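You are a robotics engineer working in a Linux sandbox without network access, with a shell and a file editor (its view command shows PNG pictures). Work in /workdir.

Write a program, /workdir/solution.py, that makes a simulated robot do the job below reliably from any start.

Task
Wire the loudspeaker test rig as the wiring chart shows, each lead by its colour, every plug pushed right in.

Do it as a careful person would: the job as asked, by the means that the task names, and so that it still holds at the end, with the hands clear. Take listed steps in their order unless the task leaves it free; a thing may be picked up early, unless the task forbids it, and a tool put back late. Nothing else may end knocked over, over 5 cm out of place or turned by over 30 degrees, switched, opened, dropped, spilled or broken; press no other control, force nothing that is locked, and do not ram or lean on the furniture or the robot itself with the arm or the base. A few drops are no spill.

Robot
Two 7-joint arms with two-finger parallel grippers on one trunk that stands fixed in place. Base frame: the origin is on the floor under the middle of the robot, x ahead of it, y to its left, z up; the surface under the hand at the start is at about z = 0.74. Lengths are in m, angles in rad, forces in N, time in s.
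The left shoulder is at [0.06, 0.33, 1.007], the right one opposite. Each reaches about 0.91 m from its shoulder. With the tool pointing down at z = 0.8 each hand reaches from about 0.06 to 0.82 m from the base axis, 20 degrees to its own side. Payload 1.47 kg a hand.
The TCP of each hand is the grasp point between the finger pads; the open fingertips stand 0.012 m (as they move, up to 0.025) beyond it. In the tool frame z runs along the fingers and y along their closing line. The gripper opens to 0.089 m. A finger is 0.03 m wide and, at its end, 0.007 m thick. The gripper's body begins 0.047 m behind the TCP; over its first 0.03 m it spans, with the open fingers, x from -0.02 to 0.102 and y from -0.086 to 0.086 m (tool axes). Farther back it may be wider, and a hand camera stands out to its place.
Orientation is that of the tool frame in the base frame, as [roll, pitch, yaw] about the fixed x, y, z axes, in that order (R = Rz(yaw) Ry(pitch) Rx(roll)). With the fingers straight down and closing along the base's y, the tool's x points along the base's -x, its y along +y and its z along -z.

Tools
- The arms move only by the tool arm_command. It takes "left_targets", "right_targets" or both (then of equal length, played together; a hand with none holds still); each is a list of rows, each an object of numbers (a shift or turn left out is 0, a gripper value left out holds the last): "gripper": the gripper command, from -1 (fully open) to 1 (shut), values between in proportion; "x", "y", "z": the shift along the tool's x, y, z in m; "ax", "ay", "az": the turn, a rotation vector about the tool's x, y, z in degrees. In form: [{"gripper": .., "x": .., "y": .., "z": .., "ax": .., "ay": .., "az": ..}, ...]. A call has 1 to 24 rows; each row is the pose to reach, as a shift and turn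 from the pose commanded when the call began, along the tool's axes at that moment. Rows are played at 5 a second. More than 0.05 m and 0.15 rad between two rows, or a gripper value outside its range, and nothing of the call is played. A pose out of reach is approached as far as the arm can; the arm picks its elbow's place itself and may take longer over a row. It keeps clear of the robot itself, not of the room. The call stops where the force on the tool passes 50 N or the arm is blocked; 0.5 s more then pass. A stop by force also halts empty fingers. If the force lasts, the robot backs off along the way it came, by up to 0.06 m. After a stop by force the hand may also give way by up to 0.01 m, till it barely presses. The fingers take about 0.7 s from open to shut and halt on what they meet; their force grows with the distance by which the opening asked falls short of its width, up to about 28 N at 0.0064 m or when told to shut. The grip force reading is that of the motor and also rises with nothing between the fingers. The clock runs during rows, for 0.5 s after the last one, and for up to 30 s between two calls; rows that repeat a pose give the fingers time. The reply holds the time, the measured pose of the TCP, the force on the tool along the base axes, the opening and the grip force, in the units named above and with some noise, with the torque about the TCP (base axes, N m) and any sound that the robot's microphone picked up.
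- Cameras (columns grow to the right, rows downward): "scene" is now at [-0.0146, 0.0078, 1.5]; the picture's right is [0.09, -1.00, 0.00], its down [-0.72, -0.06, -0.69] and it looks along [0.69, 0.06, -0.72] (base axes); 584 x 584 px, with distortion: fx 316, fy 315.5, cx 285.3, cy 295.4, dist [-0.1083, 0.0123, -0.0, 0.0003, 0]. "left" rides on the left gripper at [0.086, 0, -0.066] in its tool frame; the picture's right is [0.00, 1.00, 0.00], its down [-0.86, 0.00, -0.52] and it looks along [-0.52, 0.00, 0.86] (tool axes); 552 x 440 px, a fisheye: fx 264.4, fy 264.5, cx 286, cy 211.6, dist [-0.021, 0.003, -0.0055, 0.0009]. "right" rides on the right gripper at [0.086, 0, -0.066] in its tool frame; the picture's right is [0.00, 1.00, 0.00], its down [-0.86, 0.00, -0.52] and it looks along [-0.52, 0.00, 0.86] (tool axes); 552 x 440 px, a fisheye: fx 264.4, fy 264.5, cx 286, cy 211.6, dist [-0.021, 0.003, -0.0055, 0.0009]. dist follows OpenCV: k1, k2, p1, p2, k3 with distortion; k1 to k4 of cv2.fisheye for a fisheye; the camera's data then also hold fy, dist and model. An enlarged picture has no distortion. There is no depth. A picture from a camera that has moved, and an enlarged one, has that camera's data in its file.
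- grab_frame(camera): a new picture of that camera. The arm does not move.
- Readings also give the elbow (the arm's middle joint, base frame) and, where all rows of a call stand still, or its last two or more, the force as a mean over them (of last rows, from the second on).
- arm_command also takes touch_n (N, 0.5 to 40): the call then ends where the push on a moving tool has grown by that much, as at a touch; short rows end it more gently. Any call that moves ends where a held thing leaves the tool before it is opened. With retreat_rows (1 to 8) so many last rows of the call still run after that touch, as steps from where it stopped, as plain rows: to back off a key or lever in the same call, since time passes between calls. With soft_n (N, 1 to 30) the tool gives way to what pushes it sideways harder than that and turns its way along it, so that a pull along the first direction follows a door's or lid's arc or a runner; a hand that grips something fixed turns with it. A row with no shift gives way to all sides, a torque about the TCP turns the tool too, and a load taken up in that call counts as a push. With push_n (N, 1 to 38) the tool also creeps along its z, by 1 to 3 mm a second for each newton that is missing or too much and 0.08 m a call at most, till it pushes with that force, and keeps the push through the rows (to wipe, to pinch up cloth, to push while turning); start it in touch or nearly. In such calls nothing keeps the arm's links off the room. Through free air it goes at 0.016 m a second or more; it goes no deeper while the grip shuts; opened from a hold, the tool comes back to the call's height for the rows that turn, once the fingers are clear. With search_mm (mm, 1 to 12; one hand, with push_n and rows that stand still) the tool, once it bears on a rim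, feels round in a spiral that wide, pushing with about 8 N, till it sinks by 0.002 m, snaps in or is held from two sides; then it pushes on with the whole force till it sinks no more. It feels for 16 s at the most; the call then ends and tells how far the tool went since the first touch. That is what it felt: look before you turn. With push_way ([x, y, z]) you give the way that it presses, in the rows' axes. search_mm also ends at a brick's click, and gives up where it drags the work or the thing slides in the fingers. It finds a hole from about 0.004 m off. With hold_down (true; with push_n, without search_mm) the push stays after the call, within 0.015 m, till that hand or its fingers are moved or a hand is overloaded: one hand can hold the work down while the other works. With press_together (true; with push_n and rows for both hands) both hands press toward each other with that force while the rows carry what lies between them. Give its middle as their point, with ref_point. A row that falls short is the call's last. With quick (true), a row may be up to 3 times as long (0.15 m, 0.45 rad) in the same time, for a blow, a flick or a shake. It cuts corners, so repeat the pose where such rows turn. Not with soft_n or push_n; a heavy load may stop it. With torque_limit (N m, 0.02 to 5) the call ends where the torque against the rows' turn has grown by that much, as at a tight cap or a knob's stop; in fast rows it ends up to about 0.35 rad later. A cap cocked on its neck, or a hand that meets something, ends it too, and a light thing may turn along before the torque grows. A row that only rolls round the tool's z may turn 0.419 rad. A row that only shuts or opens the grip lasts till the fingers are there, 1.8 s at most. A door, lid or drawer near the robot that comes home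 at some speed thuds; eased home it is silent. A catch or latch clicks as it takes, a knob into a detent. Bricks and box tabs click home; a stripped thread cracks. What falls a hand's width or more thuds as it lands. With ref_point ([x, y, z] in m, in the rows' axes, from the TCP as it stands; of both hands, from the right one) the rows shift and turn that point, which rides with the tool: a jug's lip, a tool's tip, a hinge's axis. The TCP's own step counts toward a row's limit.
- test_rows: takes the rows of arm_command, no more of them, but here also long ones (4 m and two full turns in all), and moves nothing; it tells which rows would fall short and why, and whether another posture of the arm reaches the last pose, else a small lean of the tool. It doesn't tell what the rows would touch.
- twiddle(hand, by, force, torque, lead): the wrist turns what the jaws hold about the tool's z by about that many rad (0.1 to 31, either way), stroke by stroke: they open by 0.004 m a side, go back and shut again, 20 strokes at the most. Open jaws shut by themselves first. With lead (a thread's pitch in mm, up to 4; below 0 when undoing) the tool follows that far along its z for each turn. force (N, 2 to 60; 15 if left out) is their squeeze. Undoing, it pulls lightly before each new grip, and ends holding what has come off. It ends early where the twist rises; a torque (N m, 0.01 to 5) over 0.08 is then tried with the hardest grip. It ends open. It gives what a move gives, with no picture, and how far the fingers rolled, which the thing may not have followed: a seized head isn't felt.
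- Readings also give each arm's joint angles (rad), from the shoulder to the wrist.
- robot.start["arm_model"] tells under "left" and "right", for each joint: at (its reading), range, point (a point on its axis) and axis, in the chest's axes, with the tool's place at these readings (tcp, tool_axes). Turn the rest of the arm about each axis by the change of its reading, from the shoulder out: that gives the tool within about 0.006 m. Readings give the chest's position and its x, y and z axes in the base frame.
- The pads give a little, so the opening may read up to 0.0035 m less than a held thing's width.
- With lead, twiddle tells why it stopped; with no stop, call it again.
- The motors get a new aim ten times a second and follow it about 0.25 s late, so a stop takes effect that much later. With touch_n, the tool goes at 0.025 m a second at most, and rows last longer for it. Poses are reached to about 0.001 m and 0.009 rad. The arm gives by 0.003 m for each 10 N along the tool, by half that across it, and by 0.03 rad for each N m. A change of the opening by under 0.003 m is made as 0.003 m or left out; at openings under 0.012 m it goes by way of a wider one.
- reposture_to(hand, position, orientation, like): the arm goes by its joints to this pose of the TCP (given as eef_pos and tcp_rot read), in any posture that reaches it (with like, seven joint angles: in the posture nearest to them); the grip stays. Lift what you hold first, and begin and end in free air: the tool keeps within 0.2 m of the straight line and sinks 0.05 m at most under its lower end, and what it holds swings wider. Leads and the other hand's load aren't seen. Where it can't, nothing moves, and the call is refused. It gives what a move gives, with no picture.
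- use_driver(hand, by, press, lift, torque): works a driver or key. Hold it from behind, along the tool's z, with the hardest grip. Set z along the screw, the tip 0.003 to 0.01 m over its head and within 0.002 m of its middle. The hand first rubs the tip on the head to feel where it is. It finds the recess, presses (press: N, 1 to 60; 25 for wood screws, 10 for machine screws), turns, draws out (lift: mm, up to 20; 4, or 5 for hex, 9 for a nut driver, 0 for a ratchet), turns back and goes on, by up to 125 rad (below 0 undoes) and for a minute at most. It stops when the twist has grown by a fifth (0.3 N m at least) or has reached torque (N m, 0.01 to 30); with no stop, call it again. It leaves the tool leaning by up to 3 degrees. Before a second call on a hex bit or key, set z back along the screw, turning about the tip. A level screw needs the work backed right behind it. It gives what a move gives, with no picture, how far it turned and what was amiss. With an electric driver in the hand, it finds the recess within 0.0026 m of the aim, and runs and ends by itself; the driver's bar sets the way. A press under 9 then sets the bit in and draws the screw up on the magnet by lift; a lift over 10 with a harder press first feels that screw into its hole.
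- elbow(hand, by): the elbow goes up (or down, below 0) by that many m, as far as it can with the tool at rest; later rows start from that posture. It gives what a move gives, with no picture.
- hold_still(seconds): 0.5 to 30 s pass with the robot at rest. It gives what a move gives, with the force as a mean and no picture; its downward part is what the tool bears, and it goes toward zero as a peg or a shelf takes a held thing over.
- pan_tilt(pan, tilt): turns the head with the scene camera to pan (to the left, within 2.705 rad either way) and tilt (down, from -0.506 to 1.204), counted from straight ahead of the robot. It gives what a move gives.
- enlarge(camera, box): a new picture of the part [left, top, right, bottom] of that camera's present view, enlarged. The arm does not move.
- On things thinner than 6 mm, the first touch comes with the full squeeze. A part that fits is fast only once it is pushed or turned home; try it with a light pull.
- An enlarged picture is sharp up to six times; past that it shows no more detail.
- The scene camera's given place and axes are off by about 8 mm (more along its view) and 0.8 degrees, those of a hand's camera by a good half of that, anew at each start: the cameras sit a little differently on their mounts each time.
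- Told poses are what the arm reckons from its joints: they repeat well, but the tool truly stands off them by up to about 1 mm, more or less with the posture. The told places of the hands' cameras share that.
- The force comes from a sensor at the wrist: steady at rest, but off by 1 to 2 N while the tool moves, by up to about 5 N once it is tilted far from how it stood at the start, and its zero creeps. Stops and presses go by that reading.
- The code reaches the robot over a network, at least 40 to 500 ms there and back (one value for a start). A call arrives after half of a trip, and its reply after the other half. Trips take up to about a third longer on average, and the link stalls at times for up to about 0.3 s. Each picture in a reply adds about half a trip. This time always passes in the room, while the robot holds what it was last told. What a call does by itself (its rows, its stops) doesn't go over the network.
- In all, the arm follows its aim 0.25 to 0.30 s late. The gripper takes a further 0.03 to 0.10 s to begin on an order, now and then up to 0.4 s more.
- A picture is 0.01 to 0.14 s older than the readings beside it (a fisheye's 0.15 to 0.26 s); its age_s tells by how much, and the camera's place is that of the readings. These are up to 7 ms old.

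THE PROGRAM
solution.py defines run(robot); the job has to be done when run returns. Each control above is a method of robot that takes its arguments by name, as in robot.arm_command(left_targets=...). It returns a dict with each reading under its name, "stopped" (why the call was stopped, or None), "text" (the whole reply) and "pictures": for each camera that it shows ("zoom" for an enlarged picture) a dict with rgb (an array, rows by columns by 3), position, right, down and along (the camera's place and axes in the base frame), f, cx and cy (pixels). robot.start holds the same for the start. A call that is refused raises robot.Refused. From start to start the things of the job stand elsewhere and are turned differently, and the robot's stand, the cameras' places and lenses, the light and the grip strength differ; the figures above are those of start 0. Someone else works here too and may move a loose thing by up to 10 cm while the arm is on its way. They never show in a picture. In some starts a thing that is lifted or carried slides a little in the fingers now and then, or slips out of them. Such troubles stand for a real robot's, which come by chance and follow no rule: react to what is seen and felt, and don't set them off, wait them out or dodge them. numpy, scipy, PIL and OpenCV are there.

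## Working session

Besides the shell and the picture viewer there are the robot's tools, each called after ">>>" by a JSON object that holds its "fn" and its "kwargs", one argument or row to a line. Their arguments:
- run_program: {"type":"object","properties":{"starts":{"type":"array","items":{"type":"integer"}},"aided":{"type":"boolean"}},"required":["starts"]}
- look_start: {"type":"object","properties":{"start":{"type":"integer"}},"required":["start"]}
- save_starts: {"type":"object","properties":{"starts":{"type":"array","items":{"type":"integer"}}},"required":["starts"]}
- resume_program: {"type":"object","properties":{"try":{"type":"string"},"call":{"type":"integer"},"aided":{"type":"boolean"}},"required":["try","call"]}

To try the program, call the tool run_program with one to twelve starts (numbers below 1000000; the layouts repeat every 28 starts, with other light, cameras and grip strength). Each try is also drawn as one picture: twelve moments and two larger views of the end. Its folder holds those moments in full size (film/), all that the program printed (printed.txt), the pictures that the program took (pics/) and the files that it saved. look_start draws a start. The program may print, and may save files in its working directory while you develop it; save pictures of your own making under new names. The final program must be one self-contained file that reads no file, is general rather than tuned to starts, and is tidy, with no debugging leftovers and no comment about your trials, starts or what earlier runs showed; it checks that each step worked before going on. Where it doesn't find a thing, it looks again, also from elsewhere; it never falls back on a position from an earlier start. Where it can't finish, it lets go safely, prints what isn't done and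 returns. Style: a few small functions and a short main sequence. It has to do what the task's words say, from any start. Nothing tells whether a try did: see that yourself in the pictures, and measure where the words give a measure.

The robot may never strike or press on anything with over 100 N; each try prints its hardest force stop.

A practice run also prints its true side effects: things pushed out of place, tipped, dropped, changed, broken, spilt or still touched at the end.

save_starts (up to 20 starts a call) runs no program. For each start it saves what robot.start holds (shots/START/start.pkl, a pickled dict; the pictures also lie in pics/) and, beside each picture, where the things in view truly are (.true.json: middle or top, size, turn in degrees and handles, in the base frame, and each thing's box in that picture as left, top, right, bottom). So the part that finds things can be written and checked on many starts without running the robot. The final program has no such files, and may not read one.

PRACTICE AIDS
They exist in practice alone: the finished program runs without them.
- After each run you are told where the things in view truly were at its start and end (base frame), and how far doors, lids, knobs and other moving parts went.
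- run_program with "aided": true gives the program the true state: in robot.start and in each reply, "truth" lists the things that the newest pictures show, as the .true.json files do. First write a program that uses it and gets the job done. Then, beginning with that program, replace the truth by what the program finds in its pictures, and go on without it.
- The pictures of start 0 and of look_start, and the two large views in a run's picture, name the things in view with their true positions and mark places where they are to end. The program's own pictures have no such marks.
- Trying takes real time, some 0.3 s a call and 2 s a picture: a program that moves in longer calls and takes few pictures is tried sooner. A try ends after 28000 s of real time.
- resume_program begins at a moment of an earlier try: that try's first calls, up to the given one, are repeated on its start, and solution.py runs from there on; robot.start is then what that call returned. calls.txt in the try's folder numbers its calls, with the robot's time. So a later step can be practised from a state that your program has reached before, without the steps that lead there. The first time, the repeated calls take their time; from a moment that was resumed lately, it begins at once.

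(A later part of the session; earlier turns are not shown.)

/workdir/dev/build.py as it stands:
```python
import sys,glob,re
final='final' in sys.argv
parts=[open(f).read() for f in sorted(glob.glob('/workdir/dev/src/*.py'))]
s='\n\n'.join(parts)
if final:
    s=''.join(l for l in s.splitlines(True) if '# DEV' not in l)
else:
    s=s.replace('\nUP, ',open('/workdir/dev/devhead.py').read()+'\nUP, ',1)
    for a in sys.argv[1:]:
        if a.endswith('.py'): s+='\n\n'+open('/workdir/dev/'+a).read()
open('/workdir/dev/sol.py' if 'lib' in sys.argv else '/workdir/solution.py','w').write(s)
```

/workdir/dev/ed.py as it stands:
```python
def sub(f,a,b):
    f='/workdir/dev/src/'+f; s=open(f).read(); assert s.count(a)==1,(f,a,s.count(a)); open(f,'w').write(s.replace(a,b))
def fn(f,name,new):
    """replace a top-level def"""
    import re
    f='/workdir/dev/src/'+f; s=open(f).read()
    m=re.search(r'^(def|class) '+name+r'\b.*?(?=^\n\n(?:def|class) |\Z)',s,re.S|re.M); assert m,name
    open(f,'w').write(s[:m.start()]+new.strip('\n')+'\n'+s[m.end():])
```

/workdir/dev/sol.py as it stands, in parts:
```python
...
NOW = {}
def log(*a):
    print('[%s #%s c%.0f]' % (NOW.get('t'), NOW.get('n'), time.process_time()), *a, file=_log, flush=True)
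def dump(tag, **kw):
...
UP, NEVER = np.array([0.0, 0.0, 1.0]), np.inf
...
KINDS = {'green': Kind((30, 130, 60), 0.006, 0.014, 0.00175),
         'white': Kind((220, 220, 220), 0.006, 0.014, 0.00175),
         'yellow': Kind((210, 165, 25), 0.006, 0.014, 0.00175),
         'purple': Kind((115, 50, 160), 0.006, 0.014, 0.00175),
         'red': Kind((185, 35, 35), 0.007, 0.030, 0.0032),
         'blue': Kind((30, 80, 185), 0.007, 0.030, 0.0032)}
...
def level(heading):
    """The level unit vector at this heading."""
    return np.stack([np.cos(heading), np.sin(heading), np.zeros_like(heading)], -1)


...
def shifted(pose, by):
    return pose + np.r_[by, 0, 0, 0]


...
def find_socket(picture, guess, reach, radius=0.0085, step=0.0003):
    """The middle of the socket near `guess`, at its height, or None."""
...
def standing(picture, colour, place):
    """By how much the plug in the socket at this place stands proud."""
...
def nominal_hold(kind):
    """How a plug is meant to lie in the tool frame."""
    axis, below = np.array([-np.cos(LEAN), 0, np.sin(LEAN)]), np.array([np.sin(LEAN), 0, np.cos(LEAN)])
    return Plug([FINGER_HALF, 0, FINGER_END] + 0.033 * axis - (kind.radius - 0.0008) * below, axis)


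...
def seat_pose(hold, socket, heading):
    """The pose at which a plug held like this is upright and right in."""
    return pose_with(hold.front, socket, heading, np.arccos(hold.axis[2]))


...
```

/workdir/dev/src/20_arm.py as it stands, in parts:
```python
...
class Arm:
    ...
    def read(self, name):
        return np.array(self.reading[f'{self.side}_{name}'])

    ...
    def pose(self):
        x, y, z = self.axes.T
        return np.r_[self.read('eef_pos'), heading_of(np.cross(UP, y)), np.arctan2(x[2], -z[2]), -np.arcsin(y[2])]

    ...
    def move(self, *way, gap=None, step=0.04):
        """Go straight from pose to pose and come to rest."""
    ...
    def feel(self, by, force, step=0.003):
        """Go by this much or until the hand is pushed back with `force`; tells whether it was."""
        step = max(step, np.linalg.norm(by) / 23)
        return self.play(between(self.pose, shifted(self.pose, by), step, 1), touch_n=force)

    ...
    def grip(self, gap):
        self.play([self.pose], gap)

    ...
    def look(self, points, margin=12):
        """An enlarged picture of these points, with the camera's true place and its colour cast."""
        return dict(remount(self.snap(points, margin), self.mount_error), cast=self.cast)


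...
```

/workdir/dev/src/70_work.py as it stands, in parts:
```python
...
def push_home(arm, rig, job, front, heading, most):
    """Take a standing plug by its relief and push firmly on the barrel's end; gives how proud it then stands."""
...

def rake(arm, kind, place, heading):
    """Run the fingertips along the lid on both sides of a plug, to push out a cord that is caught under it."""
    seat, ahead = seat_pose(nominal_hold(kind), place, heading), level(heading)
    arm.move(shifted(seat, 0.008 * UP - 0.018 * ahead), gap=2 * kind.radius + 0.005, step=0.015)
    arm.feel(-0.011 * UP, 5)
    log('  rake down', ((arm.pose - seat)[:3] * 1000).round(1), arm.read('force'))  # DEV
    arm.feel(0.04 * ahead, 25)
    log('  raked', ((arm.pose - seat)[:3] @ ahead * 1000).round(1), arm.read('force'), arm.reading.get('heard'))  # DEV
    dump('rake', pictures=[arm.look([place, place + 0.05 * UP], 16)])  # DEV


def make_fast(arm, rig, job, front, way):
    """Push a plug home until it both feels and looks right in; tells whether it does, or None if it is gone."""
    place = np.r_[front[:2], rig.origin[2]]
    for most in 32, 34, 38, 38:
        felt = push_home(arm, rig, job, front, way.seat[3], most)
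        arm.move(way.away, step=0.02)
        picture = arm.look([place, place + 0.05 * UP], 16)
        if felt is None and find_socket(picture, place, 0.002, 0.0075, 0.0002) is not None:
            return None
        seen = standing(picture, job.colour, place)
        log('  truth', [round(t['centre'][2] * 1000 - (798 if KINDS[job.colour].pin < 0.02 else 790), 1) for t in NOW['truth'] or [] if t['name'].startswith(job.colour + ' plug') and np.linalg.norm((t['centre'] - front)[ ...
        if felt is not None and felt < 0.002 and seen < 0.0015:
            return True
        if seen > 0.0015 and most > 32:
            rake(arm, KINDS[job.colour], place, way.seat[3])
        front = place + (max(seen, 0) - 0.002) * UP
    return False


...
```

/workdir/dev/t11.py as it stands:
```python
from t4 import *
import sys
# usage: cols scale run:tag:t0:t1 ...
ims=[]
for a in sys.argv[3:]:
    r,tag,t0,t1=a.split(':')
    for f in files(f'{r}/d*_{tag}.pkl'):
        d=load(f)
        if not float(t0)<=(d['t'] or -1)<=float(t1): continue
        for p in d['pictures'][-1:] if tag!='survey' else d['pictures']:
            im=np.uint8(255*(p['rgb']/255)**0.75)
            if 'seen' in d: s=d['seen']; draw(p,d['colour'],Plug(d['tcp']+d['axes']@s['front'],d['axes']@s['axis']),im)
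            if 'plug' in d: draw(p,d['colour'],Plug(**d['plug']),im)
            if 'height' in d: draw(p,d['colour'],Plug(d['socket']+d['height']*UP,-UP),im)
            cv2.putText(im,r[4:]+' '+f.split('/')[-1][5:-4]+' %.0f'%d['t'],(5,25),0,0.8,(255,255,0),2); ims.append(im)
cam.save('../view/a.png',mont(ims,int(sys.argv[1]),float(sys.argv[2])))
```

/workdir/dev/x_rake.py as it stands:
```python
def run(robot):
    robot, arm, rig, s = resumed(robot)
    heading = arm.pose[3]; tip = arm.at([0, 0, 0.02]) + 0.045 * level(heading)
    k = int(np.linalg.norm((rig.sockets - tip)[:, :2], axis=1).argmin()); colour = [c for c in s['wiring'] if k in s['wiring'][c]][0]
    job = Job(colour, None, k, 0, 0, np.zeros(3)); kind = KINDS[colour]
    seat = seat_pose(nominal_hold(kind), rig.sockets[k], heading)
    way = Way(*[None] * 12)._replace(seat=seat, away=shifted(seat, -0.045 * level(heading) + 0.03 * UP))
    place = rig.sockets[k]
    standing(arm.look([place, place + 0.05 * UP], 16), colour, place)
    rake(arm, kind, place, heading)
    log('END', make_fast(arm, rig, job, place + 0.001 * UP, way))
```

>>> {"fn": "resume_program", "kwargs": {
  "try": "067_start188",
  "call": 520,
  "aided": true
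}}

```text
start 188: the program ran to its end; ended at 741 s after 19 calls; force stops 0; side effects: none; picture: runs/080_start188/film.png
truly, at the start (base frame, m): green lead middle [0.605, 0.222, 0.743]; green plug middle [0.416, 0.187, 0.748], turned -78.0 degrees; green plug middle [0.796, 0.252, 0.746], turned 98.0 degrees; white lead middle [0.513, 0.248, 0.743]; white plug middle [0.321, 0.242, 0.746], turned -91.0 degrees; white plug middle [0.707, 0.254, 0.746], turned 94.0 degrees; red lead middle [0.547, 0.292, 0.743]; red plug middle [0.346, 0.293, 0.747], turned -93.0 degrees; red plug middle [0.748, 0.291, 0.747], turned 92.0 degrees; yellow lead middle [0.523, 0.325, 0.743]; yellow plug middle [0.33, 0.325, 0.746], turned 102.0 degrees; yellow plug middle [0.716, 0.325, 0.746], turned 95.0 degrees; blue lead middle [0.547, 0.355, 0.743]; blue plug middle [0.346, 0.355, 0.747], turned -94.0 degrees; blue plug middle [0.748, 0.355, 0.747], turned 93.0 degrees; purple lead middle [0.536, 0.39, 0.743]
truly, at the end (base frame, m): green lead middle [0.448, 0.116, 0.831]; green plug middle [0.33, 0.117, 0.798], turned -162.0 degrees; green plug middle [0.528, 0.117, 0.798], turned 117.0 degrees; white lead middle [0.349, 0.062, 0.865]; white plug middle [0.296, 0.117, 0.798], turned -122.0 degrees; white plug middle [0.395, 0.117, 0.798], turned 96.0 degrees; red lead middle [0.696, 0.071, 0.876]; red plug middle [0.63, 0.117, 0.79], turned -91.0 degrees; red plug middle [0.763, 0.117, 0.79], turned 38.0 degrees; yellow lead middle [0.565, 0.095, 0.854]; yellow plug middle [0.429, 0.117, 0.798], turned -103.0 degrees; yellow plug middle [0.695, 0.117, 0.798], turned 120.0 degrees; blue lead middle [0.675, 0.084, 0.887]; blue plug middle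 [0.596, 0.117, 0.79], turned -92.0 degrees; blue plug middle [0.729, 0.117, 0.79], turned 115.0 degrees; purple lead middle [0.561, 0.171, 0.802]
```

>>> {"fn": "resume_program", "kwargs": {
  "try": "058_start145",
  "call": 273,
  "aided": true
}}

```text
start 145: the program ran to its end; ended at 506 s after 82 calls; force stops 0; side effects: rig red lead is still touched; picture: runs/081_start145/film.png
truly, at the start (base frame, m): green lead middle [0.608, 0.08, 0.743]; green plug middle [0.415, 0.077, 0.746], turned -92.0 degrees; green plug middle [0.801, 0.085, 0.746], turned 93.0 degrees; white lead middle [0.475, 0.107, 0.743]; white plug middle [0.283, 0.1, 0.746], turned -90.0 degrees; white plug middle [0.668, 0.115, 0.746], turned 92.0 degrees; red lead middle [0.584, 0.143, 0.743]; red plug middle [0.383, 0.144, 0.747], turned -94.0 degrees; red plug middle [0.785, 0.142, 0.747], turned 92.0 degrees; yellow lead middle [0.523, 0.175, 0.743]; yellow plug middle [0.33, 0.175, 0.746], turned 102.0 degrees; yellow plug middle [0.716, 0.175, 0.746], turned 95.0 degrees; blue lead middle [0.547, 0.205, 0.743]; blue plug middle [0.346, 0.205, 0.747], turned -94.0 degrees; blue plug middle [0.748, 0.205, 0.747], turned 93.0 degrees; purple lead middle [0.523, 0.235, 0.743]
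truly, at the end (base frame, m): green lead middle [0.424, -0.068, 0.873]; green plug middle [0.33, -0.033, 0.798], turned -126.0 degrees; green plug middle [0.528, -0.033, 0.798], turned 55.0 degrees; white lead middle [0.356, -0.083, 0.866]; white plug middle [0.296, -0.033, 0.798], turned -119.0 degrees; white plug middle [0.395, -0.033, 0.798], turned 123.0 degrees; red lead middle [0.631, -0.008, 0.8]; red plug middle [0.63, -0.033, 0.793], turned -96.0 degrees; red plug middle [0.675, 0.145, 0.747], turned -36.0 degrees; yellow lead middle [0.523, 0.175, 0.743]; yellow plug middle [0.33, 0.175, 0.746], turned -94.0 degrees; yellow plug middle [0.716, 0.176, 0.746], turned 90.0 degrees; blue lead middle [0.547, 0.205, 0.743]; blue plug middle [0.346, 0.205, 0.747], turned -94.0 degrees; blue plug middle [0.748, 0.205, 0.747], turned 93.0 degrees; purple lead middle [0.523, 0.235, 0.743]
```

>>> {"fn": "resume_program", "kwargs": {
  "try": "048_start119",
  "call": 586,
  "aided": true
}}

```text
start 119: the program ran to its end; ended at 1051 s after 25 calls; force stops 0; side effects: none; picture: runs/082_start119/film.png
truly, at the start (base frame, m): green lead middle [0.596, 0.077, 0.743]; green plug middle [0.403, 0.068, 0.746], turned -97.0 degrees; green plug middle [0.788, 0.097, 0.746], turned 95.0 degrees; white lead middle [0.492, 0.086, 0.743]; white plug middle [0.301, 0.064, 0.746], turned -85.0 degrees; white plug middle [0.684, 0.107, 0.746], turned 97.0 degrees; red lead middle [0.547, 0.145, 0.743]; red plug middle [0.346, 0.145, 0.747], turned -93.0 degrees; red plug middle [0.748, 0.145, 0.747], turned 92.0 degrees; yellow lead middle [0.523, 0.175, 0.743]; yellow plug middle [0.33, 0.175, 0.746], turned 102.0 degrees; yellow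 plug middle [0.716, 0.175, 0.746], turned 95.0 degrees; blue lead middle [0.547, 0.205, 0.743]; blue plug middle [0.346, 0.205, 0.747], turned -94.0 degrees; blue plug middle [0.748, 0.205, 0.747], turned 93.0 degrees; purple lead middle [0.523, 0.235, 0.743]
truly, at the end (base frame, m): green lead middle [0.438, -0.064, 0.875]; green plug middle [0.33, -0.033, 0.798], turned -128.0 degrees; green plug middle [0.528, -0.033, 0.798], turned 158.0 degrees; white lead middle [0.357, -0.078, 0.865]; white plug middle [0.296, -0.033, 0.798], turned -123.0 degrees; white plug middle [0.395, -0.033, 0.798], turned 107.0 degrees; red lead middle [0.694, -0.064, 0.89]; red plug middle [0.63, -0.033, 0.79], turned -77.0 degrees; red plug middle [0.763, -0.033, 0.79], turned 42.0 degrees; yellow lead middle [0.564, -0.041, 0.864]; yellow plug middle [0.429, -0.033, 0.798], turned -104.0 degrees; yellow plug middle [0.695, -0.033, 0.798], turned 114.0 degrees; blue lead middle [0.703, -0.035, 0.836]; blue plug middle [0.596, -0.033, 0.79], turned -91.0 degrees; blue plug middle [0.729, -0.033, 0.79], turned 139.0 degrees; purple lead middle [0.523, 0.235, 0.743]
```

```bash
cd /workdir/dev; for r in ../runs/079* ../runs/08*; do echo $r; grep -vE "move|press|lead|eased" $r/log.txt | cut -c1-160; done; a=""; for r in ../runs/07[89]* ../runs/08*; do r=$(basename $r); a="$a $r:seat:0:9999 $r:rake:0:9999"; done; python3 t11.py 6 0.38 $a
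```

```text
../runs/079_start224
[966.0 #2 c1]   standing blue 1.4 0.51
[969.0 #4 c1]   rake down [-13.5 -13.4  -3.8] [ 1.2  0.1 -0.2]
[973.0 #5 c1]   raked 21.7 [ 0.6 -0.3 -0.3] None
[976.6 #9 c1]    relief 3 0.0072 [-0.1  0.  -0.5]
[985.8 #18 c1]   shoulder True 0.0072 -1.5 [-0.2  0.1 35.1]
[989.7 #22 c1]   standing blue -0.6 0.46
[989.7 #22 c1]   truth [0.0]
[989.7 #22 c1] END True
../runs/080_start188
[720.1 #2 c1]   standing purple 1.8 0.57
[723.3 #4 c1]   rake down [ 4.9 17.8 -3. ] [-1.1 -0.6 -1.5]
[726.7 #5 c1]   raked 21.4 [-1.   0.1 -1.4] None
[730.8 #9 c1]    relief 3 0.007 [ 0.2  0.  -0.1]
[737.1 #15 c1]   shoulder True 0.007 -1.0 [-1.3 -0.6 32.7]
[741.2 #19 c1]   standing purple -0.6 0.61
[741.2 #19 c1]   truth []
[741.2 #19 c1] END True
../runs/081_start145
[412.7 #2 c1]   standing red 3.2 0.56
[415.7 #4 c1]   rake down [ 0.4 17.7 -2.9] [-0.5  0.4  0.1]
[419.1 #5 c1]   raked 22.1 [-0.6  0.6  0.2] None
[423.0 #9 c1]    relief 3 0.0076 [ 0.   0.2 -0.1]
[431.2 #17 c1]   shoulder False 0.0076 2.6 [-2.6  2.8 33.3]
[434.7 #21 c1]   standing red 3.0 0.59
[434.7 #21 c1]   truth [3.0]
[437.7 #23 c1]    relief 3 0.0072 [1.4 0.2 0.5]
[446.9 #32 c1]   shoulder False 0.0072 2.1 [-0.9  1.  36.1]
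[450.9 #36 c1]   standing red 3.0 0.6
[450.9 #36 c1]   truth [3.0]
[453.9 #38 c1]   rake down [-0.3 18.7 -2.8] [-0.4  0.4 -0.2]
[457.4 #39 c1]   raked 21.7 [-0.7  0.4  0.4] None
[461.2 #43 c1]    relief 3 0.0072 [ 0.6 -0.1  0.6]
[471.4 #53 c1]   shoulder False 0.0072 1.7 [-2.4  2.2 41.5]
[475.4 #57 c1]   standing red 2.8 0.61
[475.4 #57 c1]   truth [3.0]
[478.4 #59 c1]   rake down [-0.6 17.8 -3.1] [-0.5  0.5  0.6]
[481.8 #60 c1]   raked 22.8 [-0.8  0.6  0.2] None
[485.4 #64 c1]    relief 3 0.0076 [-0.1 -0.1  0.2]
[494.6 #73 c1]   shoulder False 0.0076 1.9 [-2.3  2.7 38.9]
[498.6 #77 c1]   standing red 3.0 0.62
[498.6 #77 c1]   truth [3.0]
[501.6 #79 c1]   rake down [-0.  18.  -3.1] [-0.6  0.3  0.1]
[505.0 #80 c1]   raked 21.5 [-0.7  0.5  0.1] None
[506.1 #82 c1] END False
../runs/082_start119
[1016.2 #2 c1]   standing blue 1.4 0.77
[1020.4 #4 c1]   rake down [-4.5 17.2 -2.6] [ 0.1 -0.2  0.5]
[1024.2 #5 c1]   raked 21.2 [-3.2  3.2  2.2] None
[1030.6 #10 c1]    relief 3 0.0071 [-0.3 -1.4 -0.1]
[1045.7 #21 c1]   shoulder True 0.0071 -1.5 [ 0.1  0.8 32.4]
[1050.2 #25 c1]   standing blue -0.8 0.65
[1050.2 #25 c1]   truth [0.0]
[1050.2 #25 c1] END True
```

View /workdir/view/a.png

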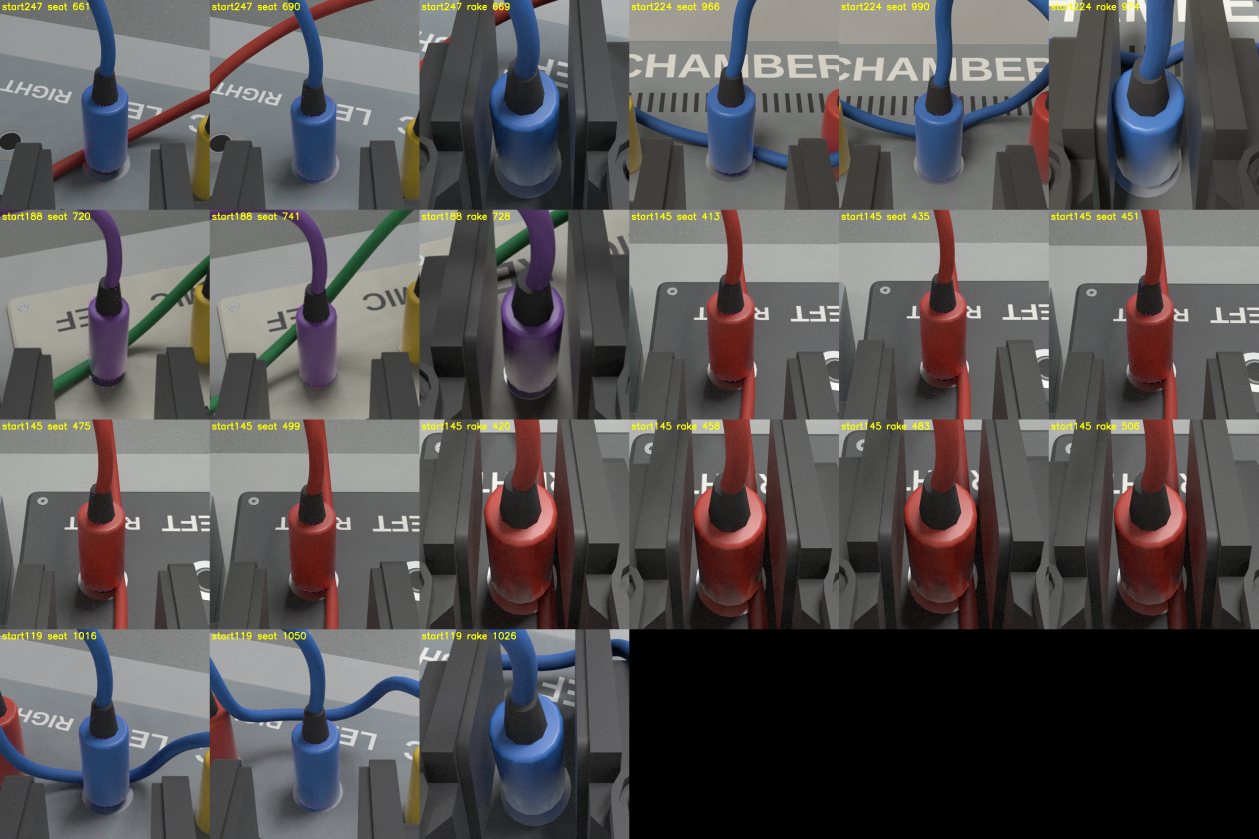

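```bash
cd /workdir/dev; python3 - <<'E'
from ed import *
fn('70_work.py','rake','''
def rake(arm, kind, place, heading, side):
    """Run the fingertips over the lid, to one side and then past a plug, to push out a cord that is caught under it."""
    ahead, aside = level(heading), side * level(heading + np.pi / 2)
    start = shifted(seat_pose(nominal_hold(kind), place, heading), -0.018 * ahead)
    arm.move(shifted(start, 0.008 * UP - 0.01 * aside), gap=0.007, step=0.015)
    arm.feel(-0.011 * UP, 5)
    log('  rake down', ((arm.pose - start)[:3] * 1000).round(1), arm.read('force'))  # DEV
    arm.feel(0.016 * aside, 8)
    arm.move(np.r_[start[:2], arm.pose[2], start[3:]])
    arm.grip(2 * kind.radius + 0.005)
    arm.feel(0.04 * ahead, 15)
    log('  raked', ((arm.pose - start)[:3] @ ahead * 1000).round(1), arm.read('force'), arm.reading.get('heard'))  # DEV
    dump('rake', pictures=[arm.look([place, place + 0.05 * UP], 16)])  # DEV
''')
fn('70_work.py','make_fast','''
def make_fast(arm, rig, job, front, way):
    """Push a plug home until it both feels and looks right in; tells whether it does, or None if it is gone."""
    place, heading, seen = np.r_[front[:2], rig.origin[2]], way.seat[3], 0
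    for most, side in (32, 0), (34, 1), (38, -1), (38, 1), (38, -1):
        if seen > 0.001:
            rake(arm, KINDS[job.colour], place, heading, side)
        felt = push_home(arm, rig, job, front, heading, most)
        arm.move(way.away, step=0.02)
        picture = arm.look([place, place + 0.05 * UP], 16)
        if felt is None and find_socket(picture, place, 0.002, 0.0075, 0.0002) is not None:
            return None
        seen = standing(picture, job.colour, place)
        log('  truth', [round(t['centre'][2] * 1000 - (798 if KINDS[job.colour].pin < 0.02 else 790), 1) for t in NOW['truth'] or [] if t['name'].startswith(job.colour + ' plug') and np.linalg.norm((t['centre'] - front)[:2]) < 0.015])  # DEV
        if felt is not None and max(felt, seen, felt + seen) < 0.0015:
            return True
        front = place + (max(seen, 0) - 0.002) * UP
    return False
''')
E
sed -i 's/rake(arm, kind, place, heading)/rake(arm, kind, place, heading, 1)/' x_rake.py; python3 mkres.py 048_start119:586 058_start145:273 067_start188:520 075_start247:418 076_start224:652 x_rake.py
```

```text
(no output)
```

>>> {"fn": "resume_program", "kwargs": {
  "try": "058_start145",
  "call": 273,
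  "aided": true
}}

```text
start 145: the program ran to its end; ended at 553 s after 119 calls; force stops 0; side effects: none; picture: runs/083_start145/film.png
truly, at the start (base frame, m): green lead middle [0.608, 0.08, 0.743]; green plug middle [0.415, 0.077, 0.746], turned -92.0 degrees; green plug middle [0.801, 0.085, 0.746], turned 93.0 degrees; white lead middle [0.475, 0.107, 0.743]; white plug middle [0.283, 0.1, 0.746], turned -90.0 degrees; white plug middle [0.668, 0.115, 0.746], turned 92.0 degrees; red lead middle [0.584, 0.143, 0.743]; red plug middle [0.383, 0.144, 0.747], turned -94.0 degrees; red plug middle [0.785, 0.142, 0.747], turned 92.0 degrees; yellow lead middle [0.523, 0.175, 0.743]; yellow plug middle [0.33, 0.175, 0.746], turned 102.0 degrees; yellow plug middle [0.716, 0.175, 0.746], turned 95.0 degrees; blue lead middle [0.547, 0.205, 0.743]; blue plug middle [0.346, 0.205, 0.747], turned -94.0 degrees; blue plug middle [0.748, 0.205, 0.747], turned 93.0 degrees; purple lead middle [0.523, 0.235, 0.743]
truly, at the end (base frame, m): green lead middle [0.424, -0.068, 0.873]; green plug middle [0.33, -0.033, 0.798], turned -126.0 degrees; green plug middle [0.528, -0.033, 0.798], turned 55.0 degrees; white lead middle [0.356, -0.083, 0.866]; white plug middle [0.296, -0.033, 0.798], turned -119.0 degrees; white plug middle [0.395, -0.033, 0.798], turned 123.0 degrees; red lead middle [0.641, -0.032, 0.8]; red plug middle [0.63, -0.033, 0.793], turned -102.0 degrees; yellow lead middle [0.523, 0.176, 0.743]; yellow plug middle [0.33, 0.175, 0.746], turned -92.0 degrees; blue lead middle [0.547, 0.205, 0.743]; blue plug middle [0.346, 0.205, 0.747], turned -94.0 degrees; purple lead middle [0.523, 0.235, 0.743]; purple plug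 middle [0.33, 0.235, 0.746], turned 102.0 degrees; fan box middle [0.875, 0.07, 0.752], turned 90.0 degrees; charger box middle [0.875, -0.052, 0.758], turned 88.0 degrees
```

>>> {"fn": "resume_program", "kwargs": {
  "try": "067_start188",
  "call": 520,
  "aided": true
}}

```text
start 188: the program ran to its end; ended at 745 s after 22 calls; force stops 0; side effects: none; picture: runs/084_start188/film.png
truly, at the start (base frame, m): green lead middle [0.605, 0.222, 0.743]; green plug middle [0.416, 0.187, 0.748], turned -78.0 degrees; green plug middle [0.796, 0.252, 0.746], turned 98.0 degrees; white lead middle [0.513, 0.248, 0.743]; white plug middle [0.321, 0.242, 0.746], turned -91.0 degrees; white plug middle [0.707, 0.254, 0.746], turned 94.0 degrees; red lead middle [0.547, 0.292, 0.743]; red plug middle [0.346, 0.293, 0.747], turned -93.0 degrees; red plug middle [0.748, 0.291, 0.747], turned 92.0 degrees; yellow lead middle [0.523, 0.325, 0.743]; yellow plug middle [0.33, 0.325, 0.746], turned 102.0 degrees; yellow plug middle [0.716, 0.325, 0.746], turned 95.0 degrees; blue lead middle [0.547, 0.355, 0.743]; blue plug middle [0.346, 0.355, 0.747], turned -94.0 degrees; blue plug middle [0.748, 0.355, 0.747], turned 93.0 degrees; purple lead middle [0.536, 0.39, 0.743]
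truly, at the end (base frame, m): green lead middle [0.448, 0.116, 0.831]; green plug middle [0.33, 0.117, 0.798], turned -162.0 degrees; green plug middle [0.528, 0.117, 0.798], turned 117.0 degrees; white lead middle [0.349, 0.062, 0.864]; white plug middle [0.296, 0.117, 0.798], turned -122.0 degrees; white plug middle [0.395, 0.117, 0.798], turned 96.0 degrees; red lead middle [0.696, 0.071, 0.876]; red plug middle [0.63, 0.117, 0.79], turned -91.0 degrees; yellow lead middle [0.565, 0.095, 0.854]; yellow plug middle [0.429, 0.117, 0.798], turned -103.0 degrees; yellow plug middle [0.695, 0.117, 0.798], turned 120.0 degrees; blue lead middle [0.675, 0.084, 0.887]; blue plug middle [0.596, 0.117, 0.79], turned -92.0 degrees; blue plug middle [0.729, 0.117, 0.79], turned 115.0 degrees; purple lead middle [0.561, 0.171, 0.802]; purple plug middle [0.463, 0.117, 0.798], turned -108.0 degrees
```

>>> {"fn": "resume_program", "kwargs": {
  "try": "076_start224",
  "call": 652,
  "aided": true
}}

```text
start 224: the program ran to its end; ended at 1048 s after 71 calls; force stops 0; side effects: rig red lead is still touched; picture: runs/085_start224/film.png
truly, at the start (base frame, m): green lead middle [0.629, -0.167, 0.743]; green plug middle [0.494, -0.029, 0.746], turned -138.0 degrees; green plug middle [0.765, -0.304, 0.746], turned 47.0 degrees; white lead middle [0.643, -0.131, 0.743]; white plug middle [0.509, 0.008, 0.746], turned -139.0 degrees; white plug middle [0.778, -0.27, 0.746], turned 46.0 degrees; red lead middle [0.666, -0.108, 0.743]; red plug middle [0.524, 0.035, 0.747], turned -138.0 degrees; red plug middle [0.808, -0.25, 0.747], turned 47.0 degrees; yellow lead middle [0.67, -0.07, 0.743]; yellow plug middle [0.534, 0.067, 0.746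], turned 57.0 degrees; yellow plug middle [0.807, -0.206, 0.746], turned 50.0 degrees; blue lead middle [0.758, -0.092, 0.743]; blue plug middle [0.609, 0.043, 0.747], turned -135.0 degrees; blue plug middle [0.908, -0.226, 0.747], turned 50.0 degrees; purple lead middle [0.687, 0.034, 0.743]
truly, at the end (base frame, m): green lead middle [0.442, -0.189, 0.861]; green plug middle [0.387, -0.08, 0.798], turned -79.0 degrees; green plug middle [0.527, -0.22, 0.798], turned -93.0 degrees; white lead middle [0.421, -0.108, 0.822]; white plug middle [0.363, -0.056, 0.798], turned -78.0 degrees; white plug middle [0.432, -0.126, 0.798], turned -83.0 degrees; red lead middle [0.621, -0.375, 0.845]; red plug middle [0.599, -0.292, 0.79], turned 44.0 degrees; red plug middle [0.693, -0.386, 0.79], turned -51.0 degrees; yellow lead middle [0.546, -0.258, 0.866]; yellow plug middle [0.457, -0.15, 0.798], turned -108.0 degrees; yellow plug middle [0.645, -0.338, 0.798], turned 117.0 degrees; blue lead middle [0.652, -0.341, 0.826]; blue plug middle [0.575, -0.268, 0.79], turned -106.0 degrees; blue plug middle [0.669, -0.362, 0.793], turned -135.0 degrees; purple lead middle [0.688, 0.034, 0.743]
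```

```bash
cd /workdir/dev; for r in $(ls -d ../runs/* | tail -3); do echo $r; grep -vE "move|press|lead|eased" $r/log.txt | cut -c1-160; done
```

```text
../runs/083_start145
[412.7 #2 c0]   standing red 3.0 0.56
[416.1 #4 c0]   rake down [-9.4 -0.5 -0. ] [-0.9  0.6  1.5]
[423.4 #8 c0]   raked 39.0 [-0.6  0.4  0.1] None
[427.3 #12 c0]    relief 3 0.0076 [-0.4  0.  -0.1]
[435.6 #20 c0]   shoulder False 0.0076 2.8 [-2.7  2.5 33.3]
[439.5 #24 c1]   standing red 3.2 0.56
[439.5 #24 c1]   truth [3.0]
[442.9 #26 c1]   rake down [-9.1 -0.  -0.2] [-0.9  0.6  1.6]
[450.5 #30 c1]   raked 40.6 [-0.7  0.4 -0.1] None
[454.1 #34 c1]    relief 3 0.0076 [-0.4 -0.1 -0.1]
[463.3 #43 c1]   shoulder False 0.0076 2.3 [-0.3  0.6 36.2]
[467.2 #47 c1]   standing red 3.4 0.66
[467.2 #47 c1]   truth [3.0]
[470.6 #49 c1]   rake down [10.2 -0.1  0.5] [-1.6  0.5  1.6]
[477.8 #53 c1]   raked 26.5 [-2.   1.1  1.8] None
[481.2 #57 c1]    relief 3 0.0076 [ 0.2 -0.2 -0.1]
[491.5 #67 c1]   shoulder False 0.0076 2.2 [-1.4  1.4 42. ]
[495.6 #71 c1]   standing red 3.2 0.75
[495.6 #71 c1]   truth [3.0]
[498.6 #73 c1]   rake down [-10.2  -0.2  -3.6] [-1.   0.4  0.5]
[506.3 #77 c1]   raked 30.3 [-1.3  2.2  0.2] None
[511.0 #82 c1]    relief 3 0.0072 [ 0.3 -0.1  0. ]
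[520.2 #91 c1]   shoulder False 0.0072 2.0 [-1.9  2.  38.6]
[524.3 #95 c1]   standing red 3.2 0.76
[524.3 #95 c1]   truth [3.0]
[527.3 #97 c1]   rake down [10.1 -0.3 -3.2] [-0.8  0.4  0.3]
[534.6 #101 c1]   raked 31.9 [-3.7 12.   2.3] None
[539.8 #106 c1]    relief 3 0.0076 [-1.2 -0.6  1.4]
[549.0 #115 c1]   shoulder False 0.0076 2.0 [-1.3  1.5 39.6]
[553.0 #119 c1]   standing red 3.4 0.73
[553.0 #119 c1]   truth [3.0]
[553.0 #119 c1] END False
../runs/084_start188
[720.1 #2 c0]   standing purple 1.8 0.57
[723.3 #4 c0]   rake down [-9.6  3.6 -3.1] [-1.3 -0.4 -1.4]
[730.7 #8 c0]   raked 40.2 [-0.6 -0.4 -1.2] None
[734.8 #12 c0]    relief 3 0.0078 [ 0.1 -0.2 -0.1]
[741.2 #18 c0]   shoulder True 0.0078 -1.1 [-0.8  0.6 34.3]
[745.2 #22 c1]   standing purple -1.4 0.66
[745.2 #22 c1]   truth [0.0]
[745.2 #22 c1] END True
../runs/085_start224
[966.0 #2 c0]   standing blue 1.6 0.5
[969.5 #4 c0]   rake down [ 6.7 -7.9 -3.7] [0.8 0.  0.3]
[976.6 #8 c0]   raked 25.1 [-2.  -2.   0.8] None
[980.4 #12 c0]    relief 3 0.0072 [-0.7  0.9  0.2]
[988.5 #20 c1]   shoulder False 0.0072 0.8 [-0.5 -0.5 34.4]
[992.4 #24 c1]   standing blue 1.2 0.52
[992.4 #24 c1]   truth [2.0]
[995.4 #26 c1]   rake down [ 6.7 -7.1 -3.9] [0.7 0.1 0.2]
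[1002.7 #30 c1]   raked 27.3 [-2.  -1.6  0.3] None
[1007.6 #35 c1]    relief 3 0.0076 [-0.6  1.9  0.5]
[1015.7 #43 c1]   shoulder False 0.0076 0.7 [-0.6 -0.8 37.2]
[1019.6 #47 c1]   standing blue 2.0 0.62
[1019.6 #47 c1]   truth [2.0]
[1022.6 #49 c1]   rake down [-7.4  7.3 -2.7] [ 0.5  0.1 -0.4]
[1030.1 #53 c1]   raked 30.4 [-2.4 -1.4 -0.3] None
[1035.0 #58 c1]    relief 3 0.0072 [-1.1  1.2  0.8]
[1044.2 #67 c1]   shoulder True 0.0072 0.0 [-0.1  0.4 40.4]
[1048.1 #71 c1]   standing blue 1.2 0.51
[1048.1 #71 c1]   truth [3.0]
[1048.1 #71 c1] END True
```

```bash
cd /workdir/dev; grep -E "move|!" ../runs/085*/log.txt | head -8 | cut -c1-220; python3 t11.py 5 0.45 083_start145:rake:0:9999 083_start145:seat:430:9999 085_start224:rake:0:9999 085_start224:seat:1000:9999
```

```text
[968.1 #3 c0]    move right 4 off [-0.6  0.  -1. ] q [-1.57  1.57  1.26  2.11 -0.02  0.22 -1.76] elbow [ 0.11 -0.62  0.99] unforeseen 0.01 near 0.0
[972.4 #6 c0]    move right 2 off [ 0.4  0.2 -0.2] q [-1.58  1.6   1.24  2.13 -0.04  0.2  -1.79] elbow [ 0.11 -0.62  0.98] unforeseen 0.01 near 0.0
[979.2 #11 c0]    move right 4 off [ 0.4  0.2 -0.4] q [-1.52  1.56  1.29  2.13 -0.03  0.16 -1.72] elbow [ 0.13 -0.62  1.  ] unforeseen 0.01 near 0.0
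[991.4 #22 c1]    move right 4 off [-0.1 -0.2 -2.4] q [-1.67  1.53  1.28  2.2  -0.05  0.24 -1.72] elbow [ 0.08 -0.63  1.  ] unforeseen 0.01 near 0.0
[994.0 #25 c1]    move right 4 off [-0.3  0.3 -0.6] q [-1.57  1.58  1.26  2.11 -0.06  0.22 -1.74] elbow [ 0.11 -0.62  0.99] unforeseen 0.0 near 0.0
[998.3 #28 c1]    move right 2 off [-0.4  0.3  0.2] q [-1.58  1.6   1.24  2.13 -0.07  0.2  -1.76] elbow [ 0.11 -0.62  0.98] unforeseen 0.0 near 0.0
[1005.1 #33 c1]    move right 3 off [ 0.1  1.4 -0.1] q [-1.52  1.57  1.29  2.13 -0.06  0.14 -1.7 ] elbow [ 0.12 -0.62  0.99] unforeseen 0.01 near 0.0
[1006.2 #34 c1]    move right 2 off [ 0.3 -0.8  0.1] q [-1.52  1.57  1.29  2.13 -0.06  0.15 -1.7 ] elbow [ 0.12 -0.62  0.99] unforeseen 0.01 near 0.0
```

View /workdir/view/a.png

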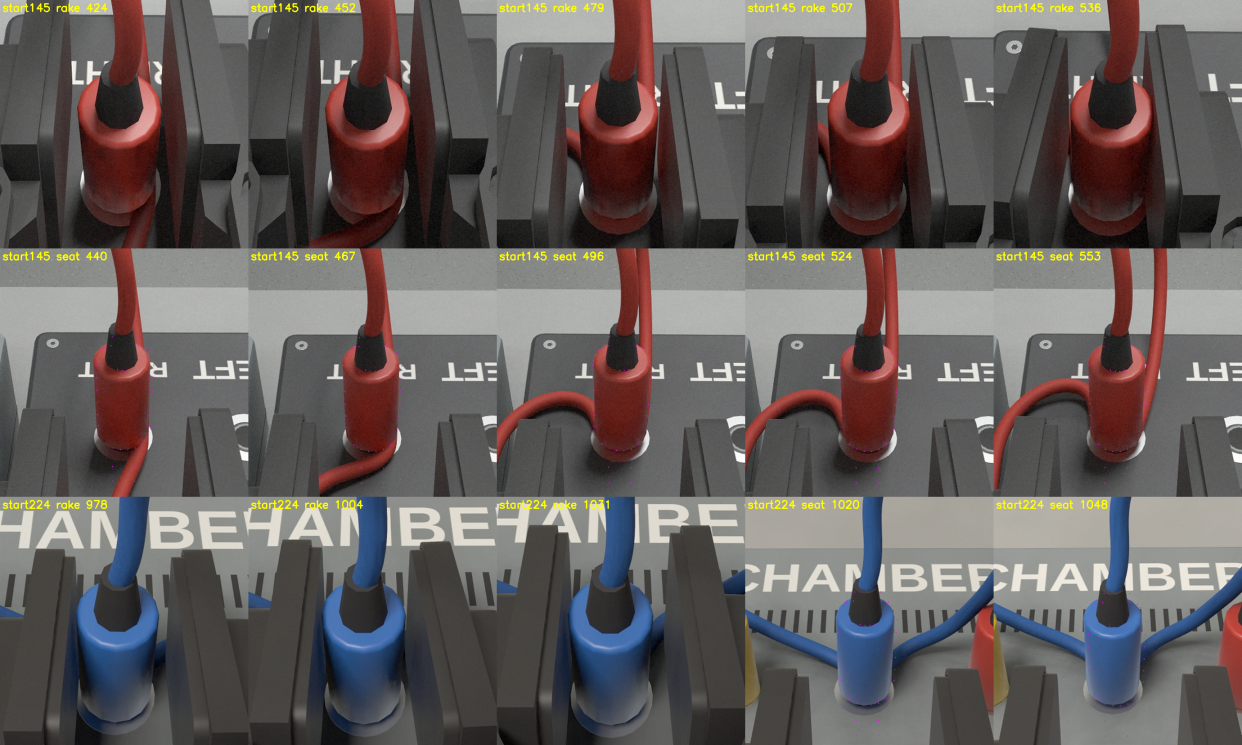

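```bash
cd /workdir/dev; python3 - <<'E'
from ed import *
fn('70_work.py','rake','''
def rake(arm, kind, place, heading):
    """Run the fingertips over the lid on both sides of a plug, to push out a cord that is caught under it."""
    seat, ahead = seat_pose(nominal_hold(kind), place, heading), level(heading)
    arm.move(shifted(seat, 0.008 * UP - 0.018 * ahead), gap=2 * kind.radius + 0.005, step=0.015)
    arm.feel(-0.011 * UP, 5)
    arm.feel(0.04 * ahead, 30)
    log('  raked', ((arm.pose - seat)[:3] @ ahead * 1000).round(1), arm.read('force'), arm.reading.get('heard'))  # DEV
    dump('rake', pictures=[arm.look([place, place + 0.05 * UP], 16)])  # DEV
''')
sub('70_work.py','''    for most, side in (32, 0), (34, 1), (38, -1), (38, 1), (38, -1):
        if seen > 0.001:
            rake(arm, KINDS[job.colour], place, heading, side)
''','''    for most in 32, 34, 38, 38:
        if seen > 0.0007:
            rake(arm, KINDS[job.colour], place, heading)
''')
sub('70_work.py','max(felt, seen, felt + seen) < 0.0015','max(seen, felt + seen) < 0.001')
E
python3 build.py; cp -r src old/v30
```

```text
(no output)
```

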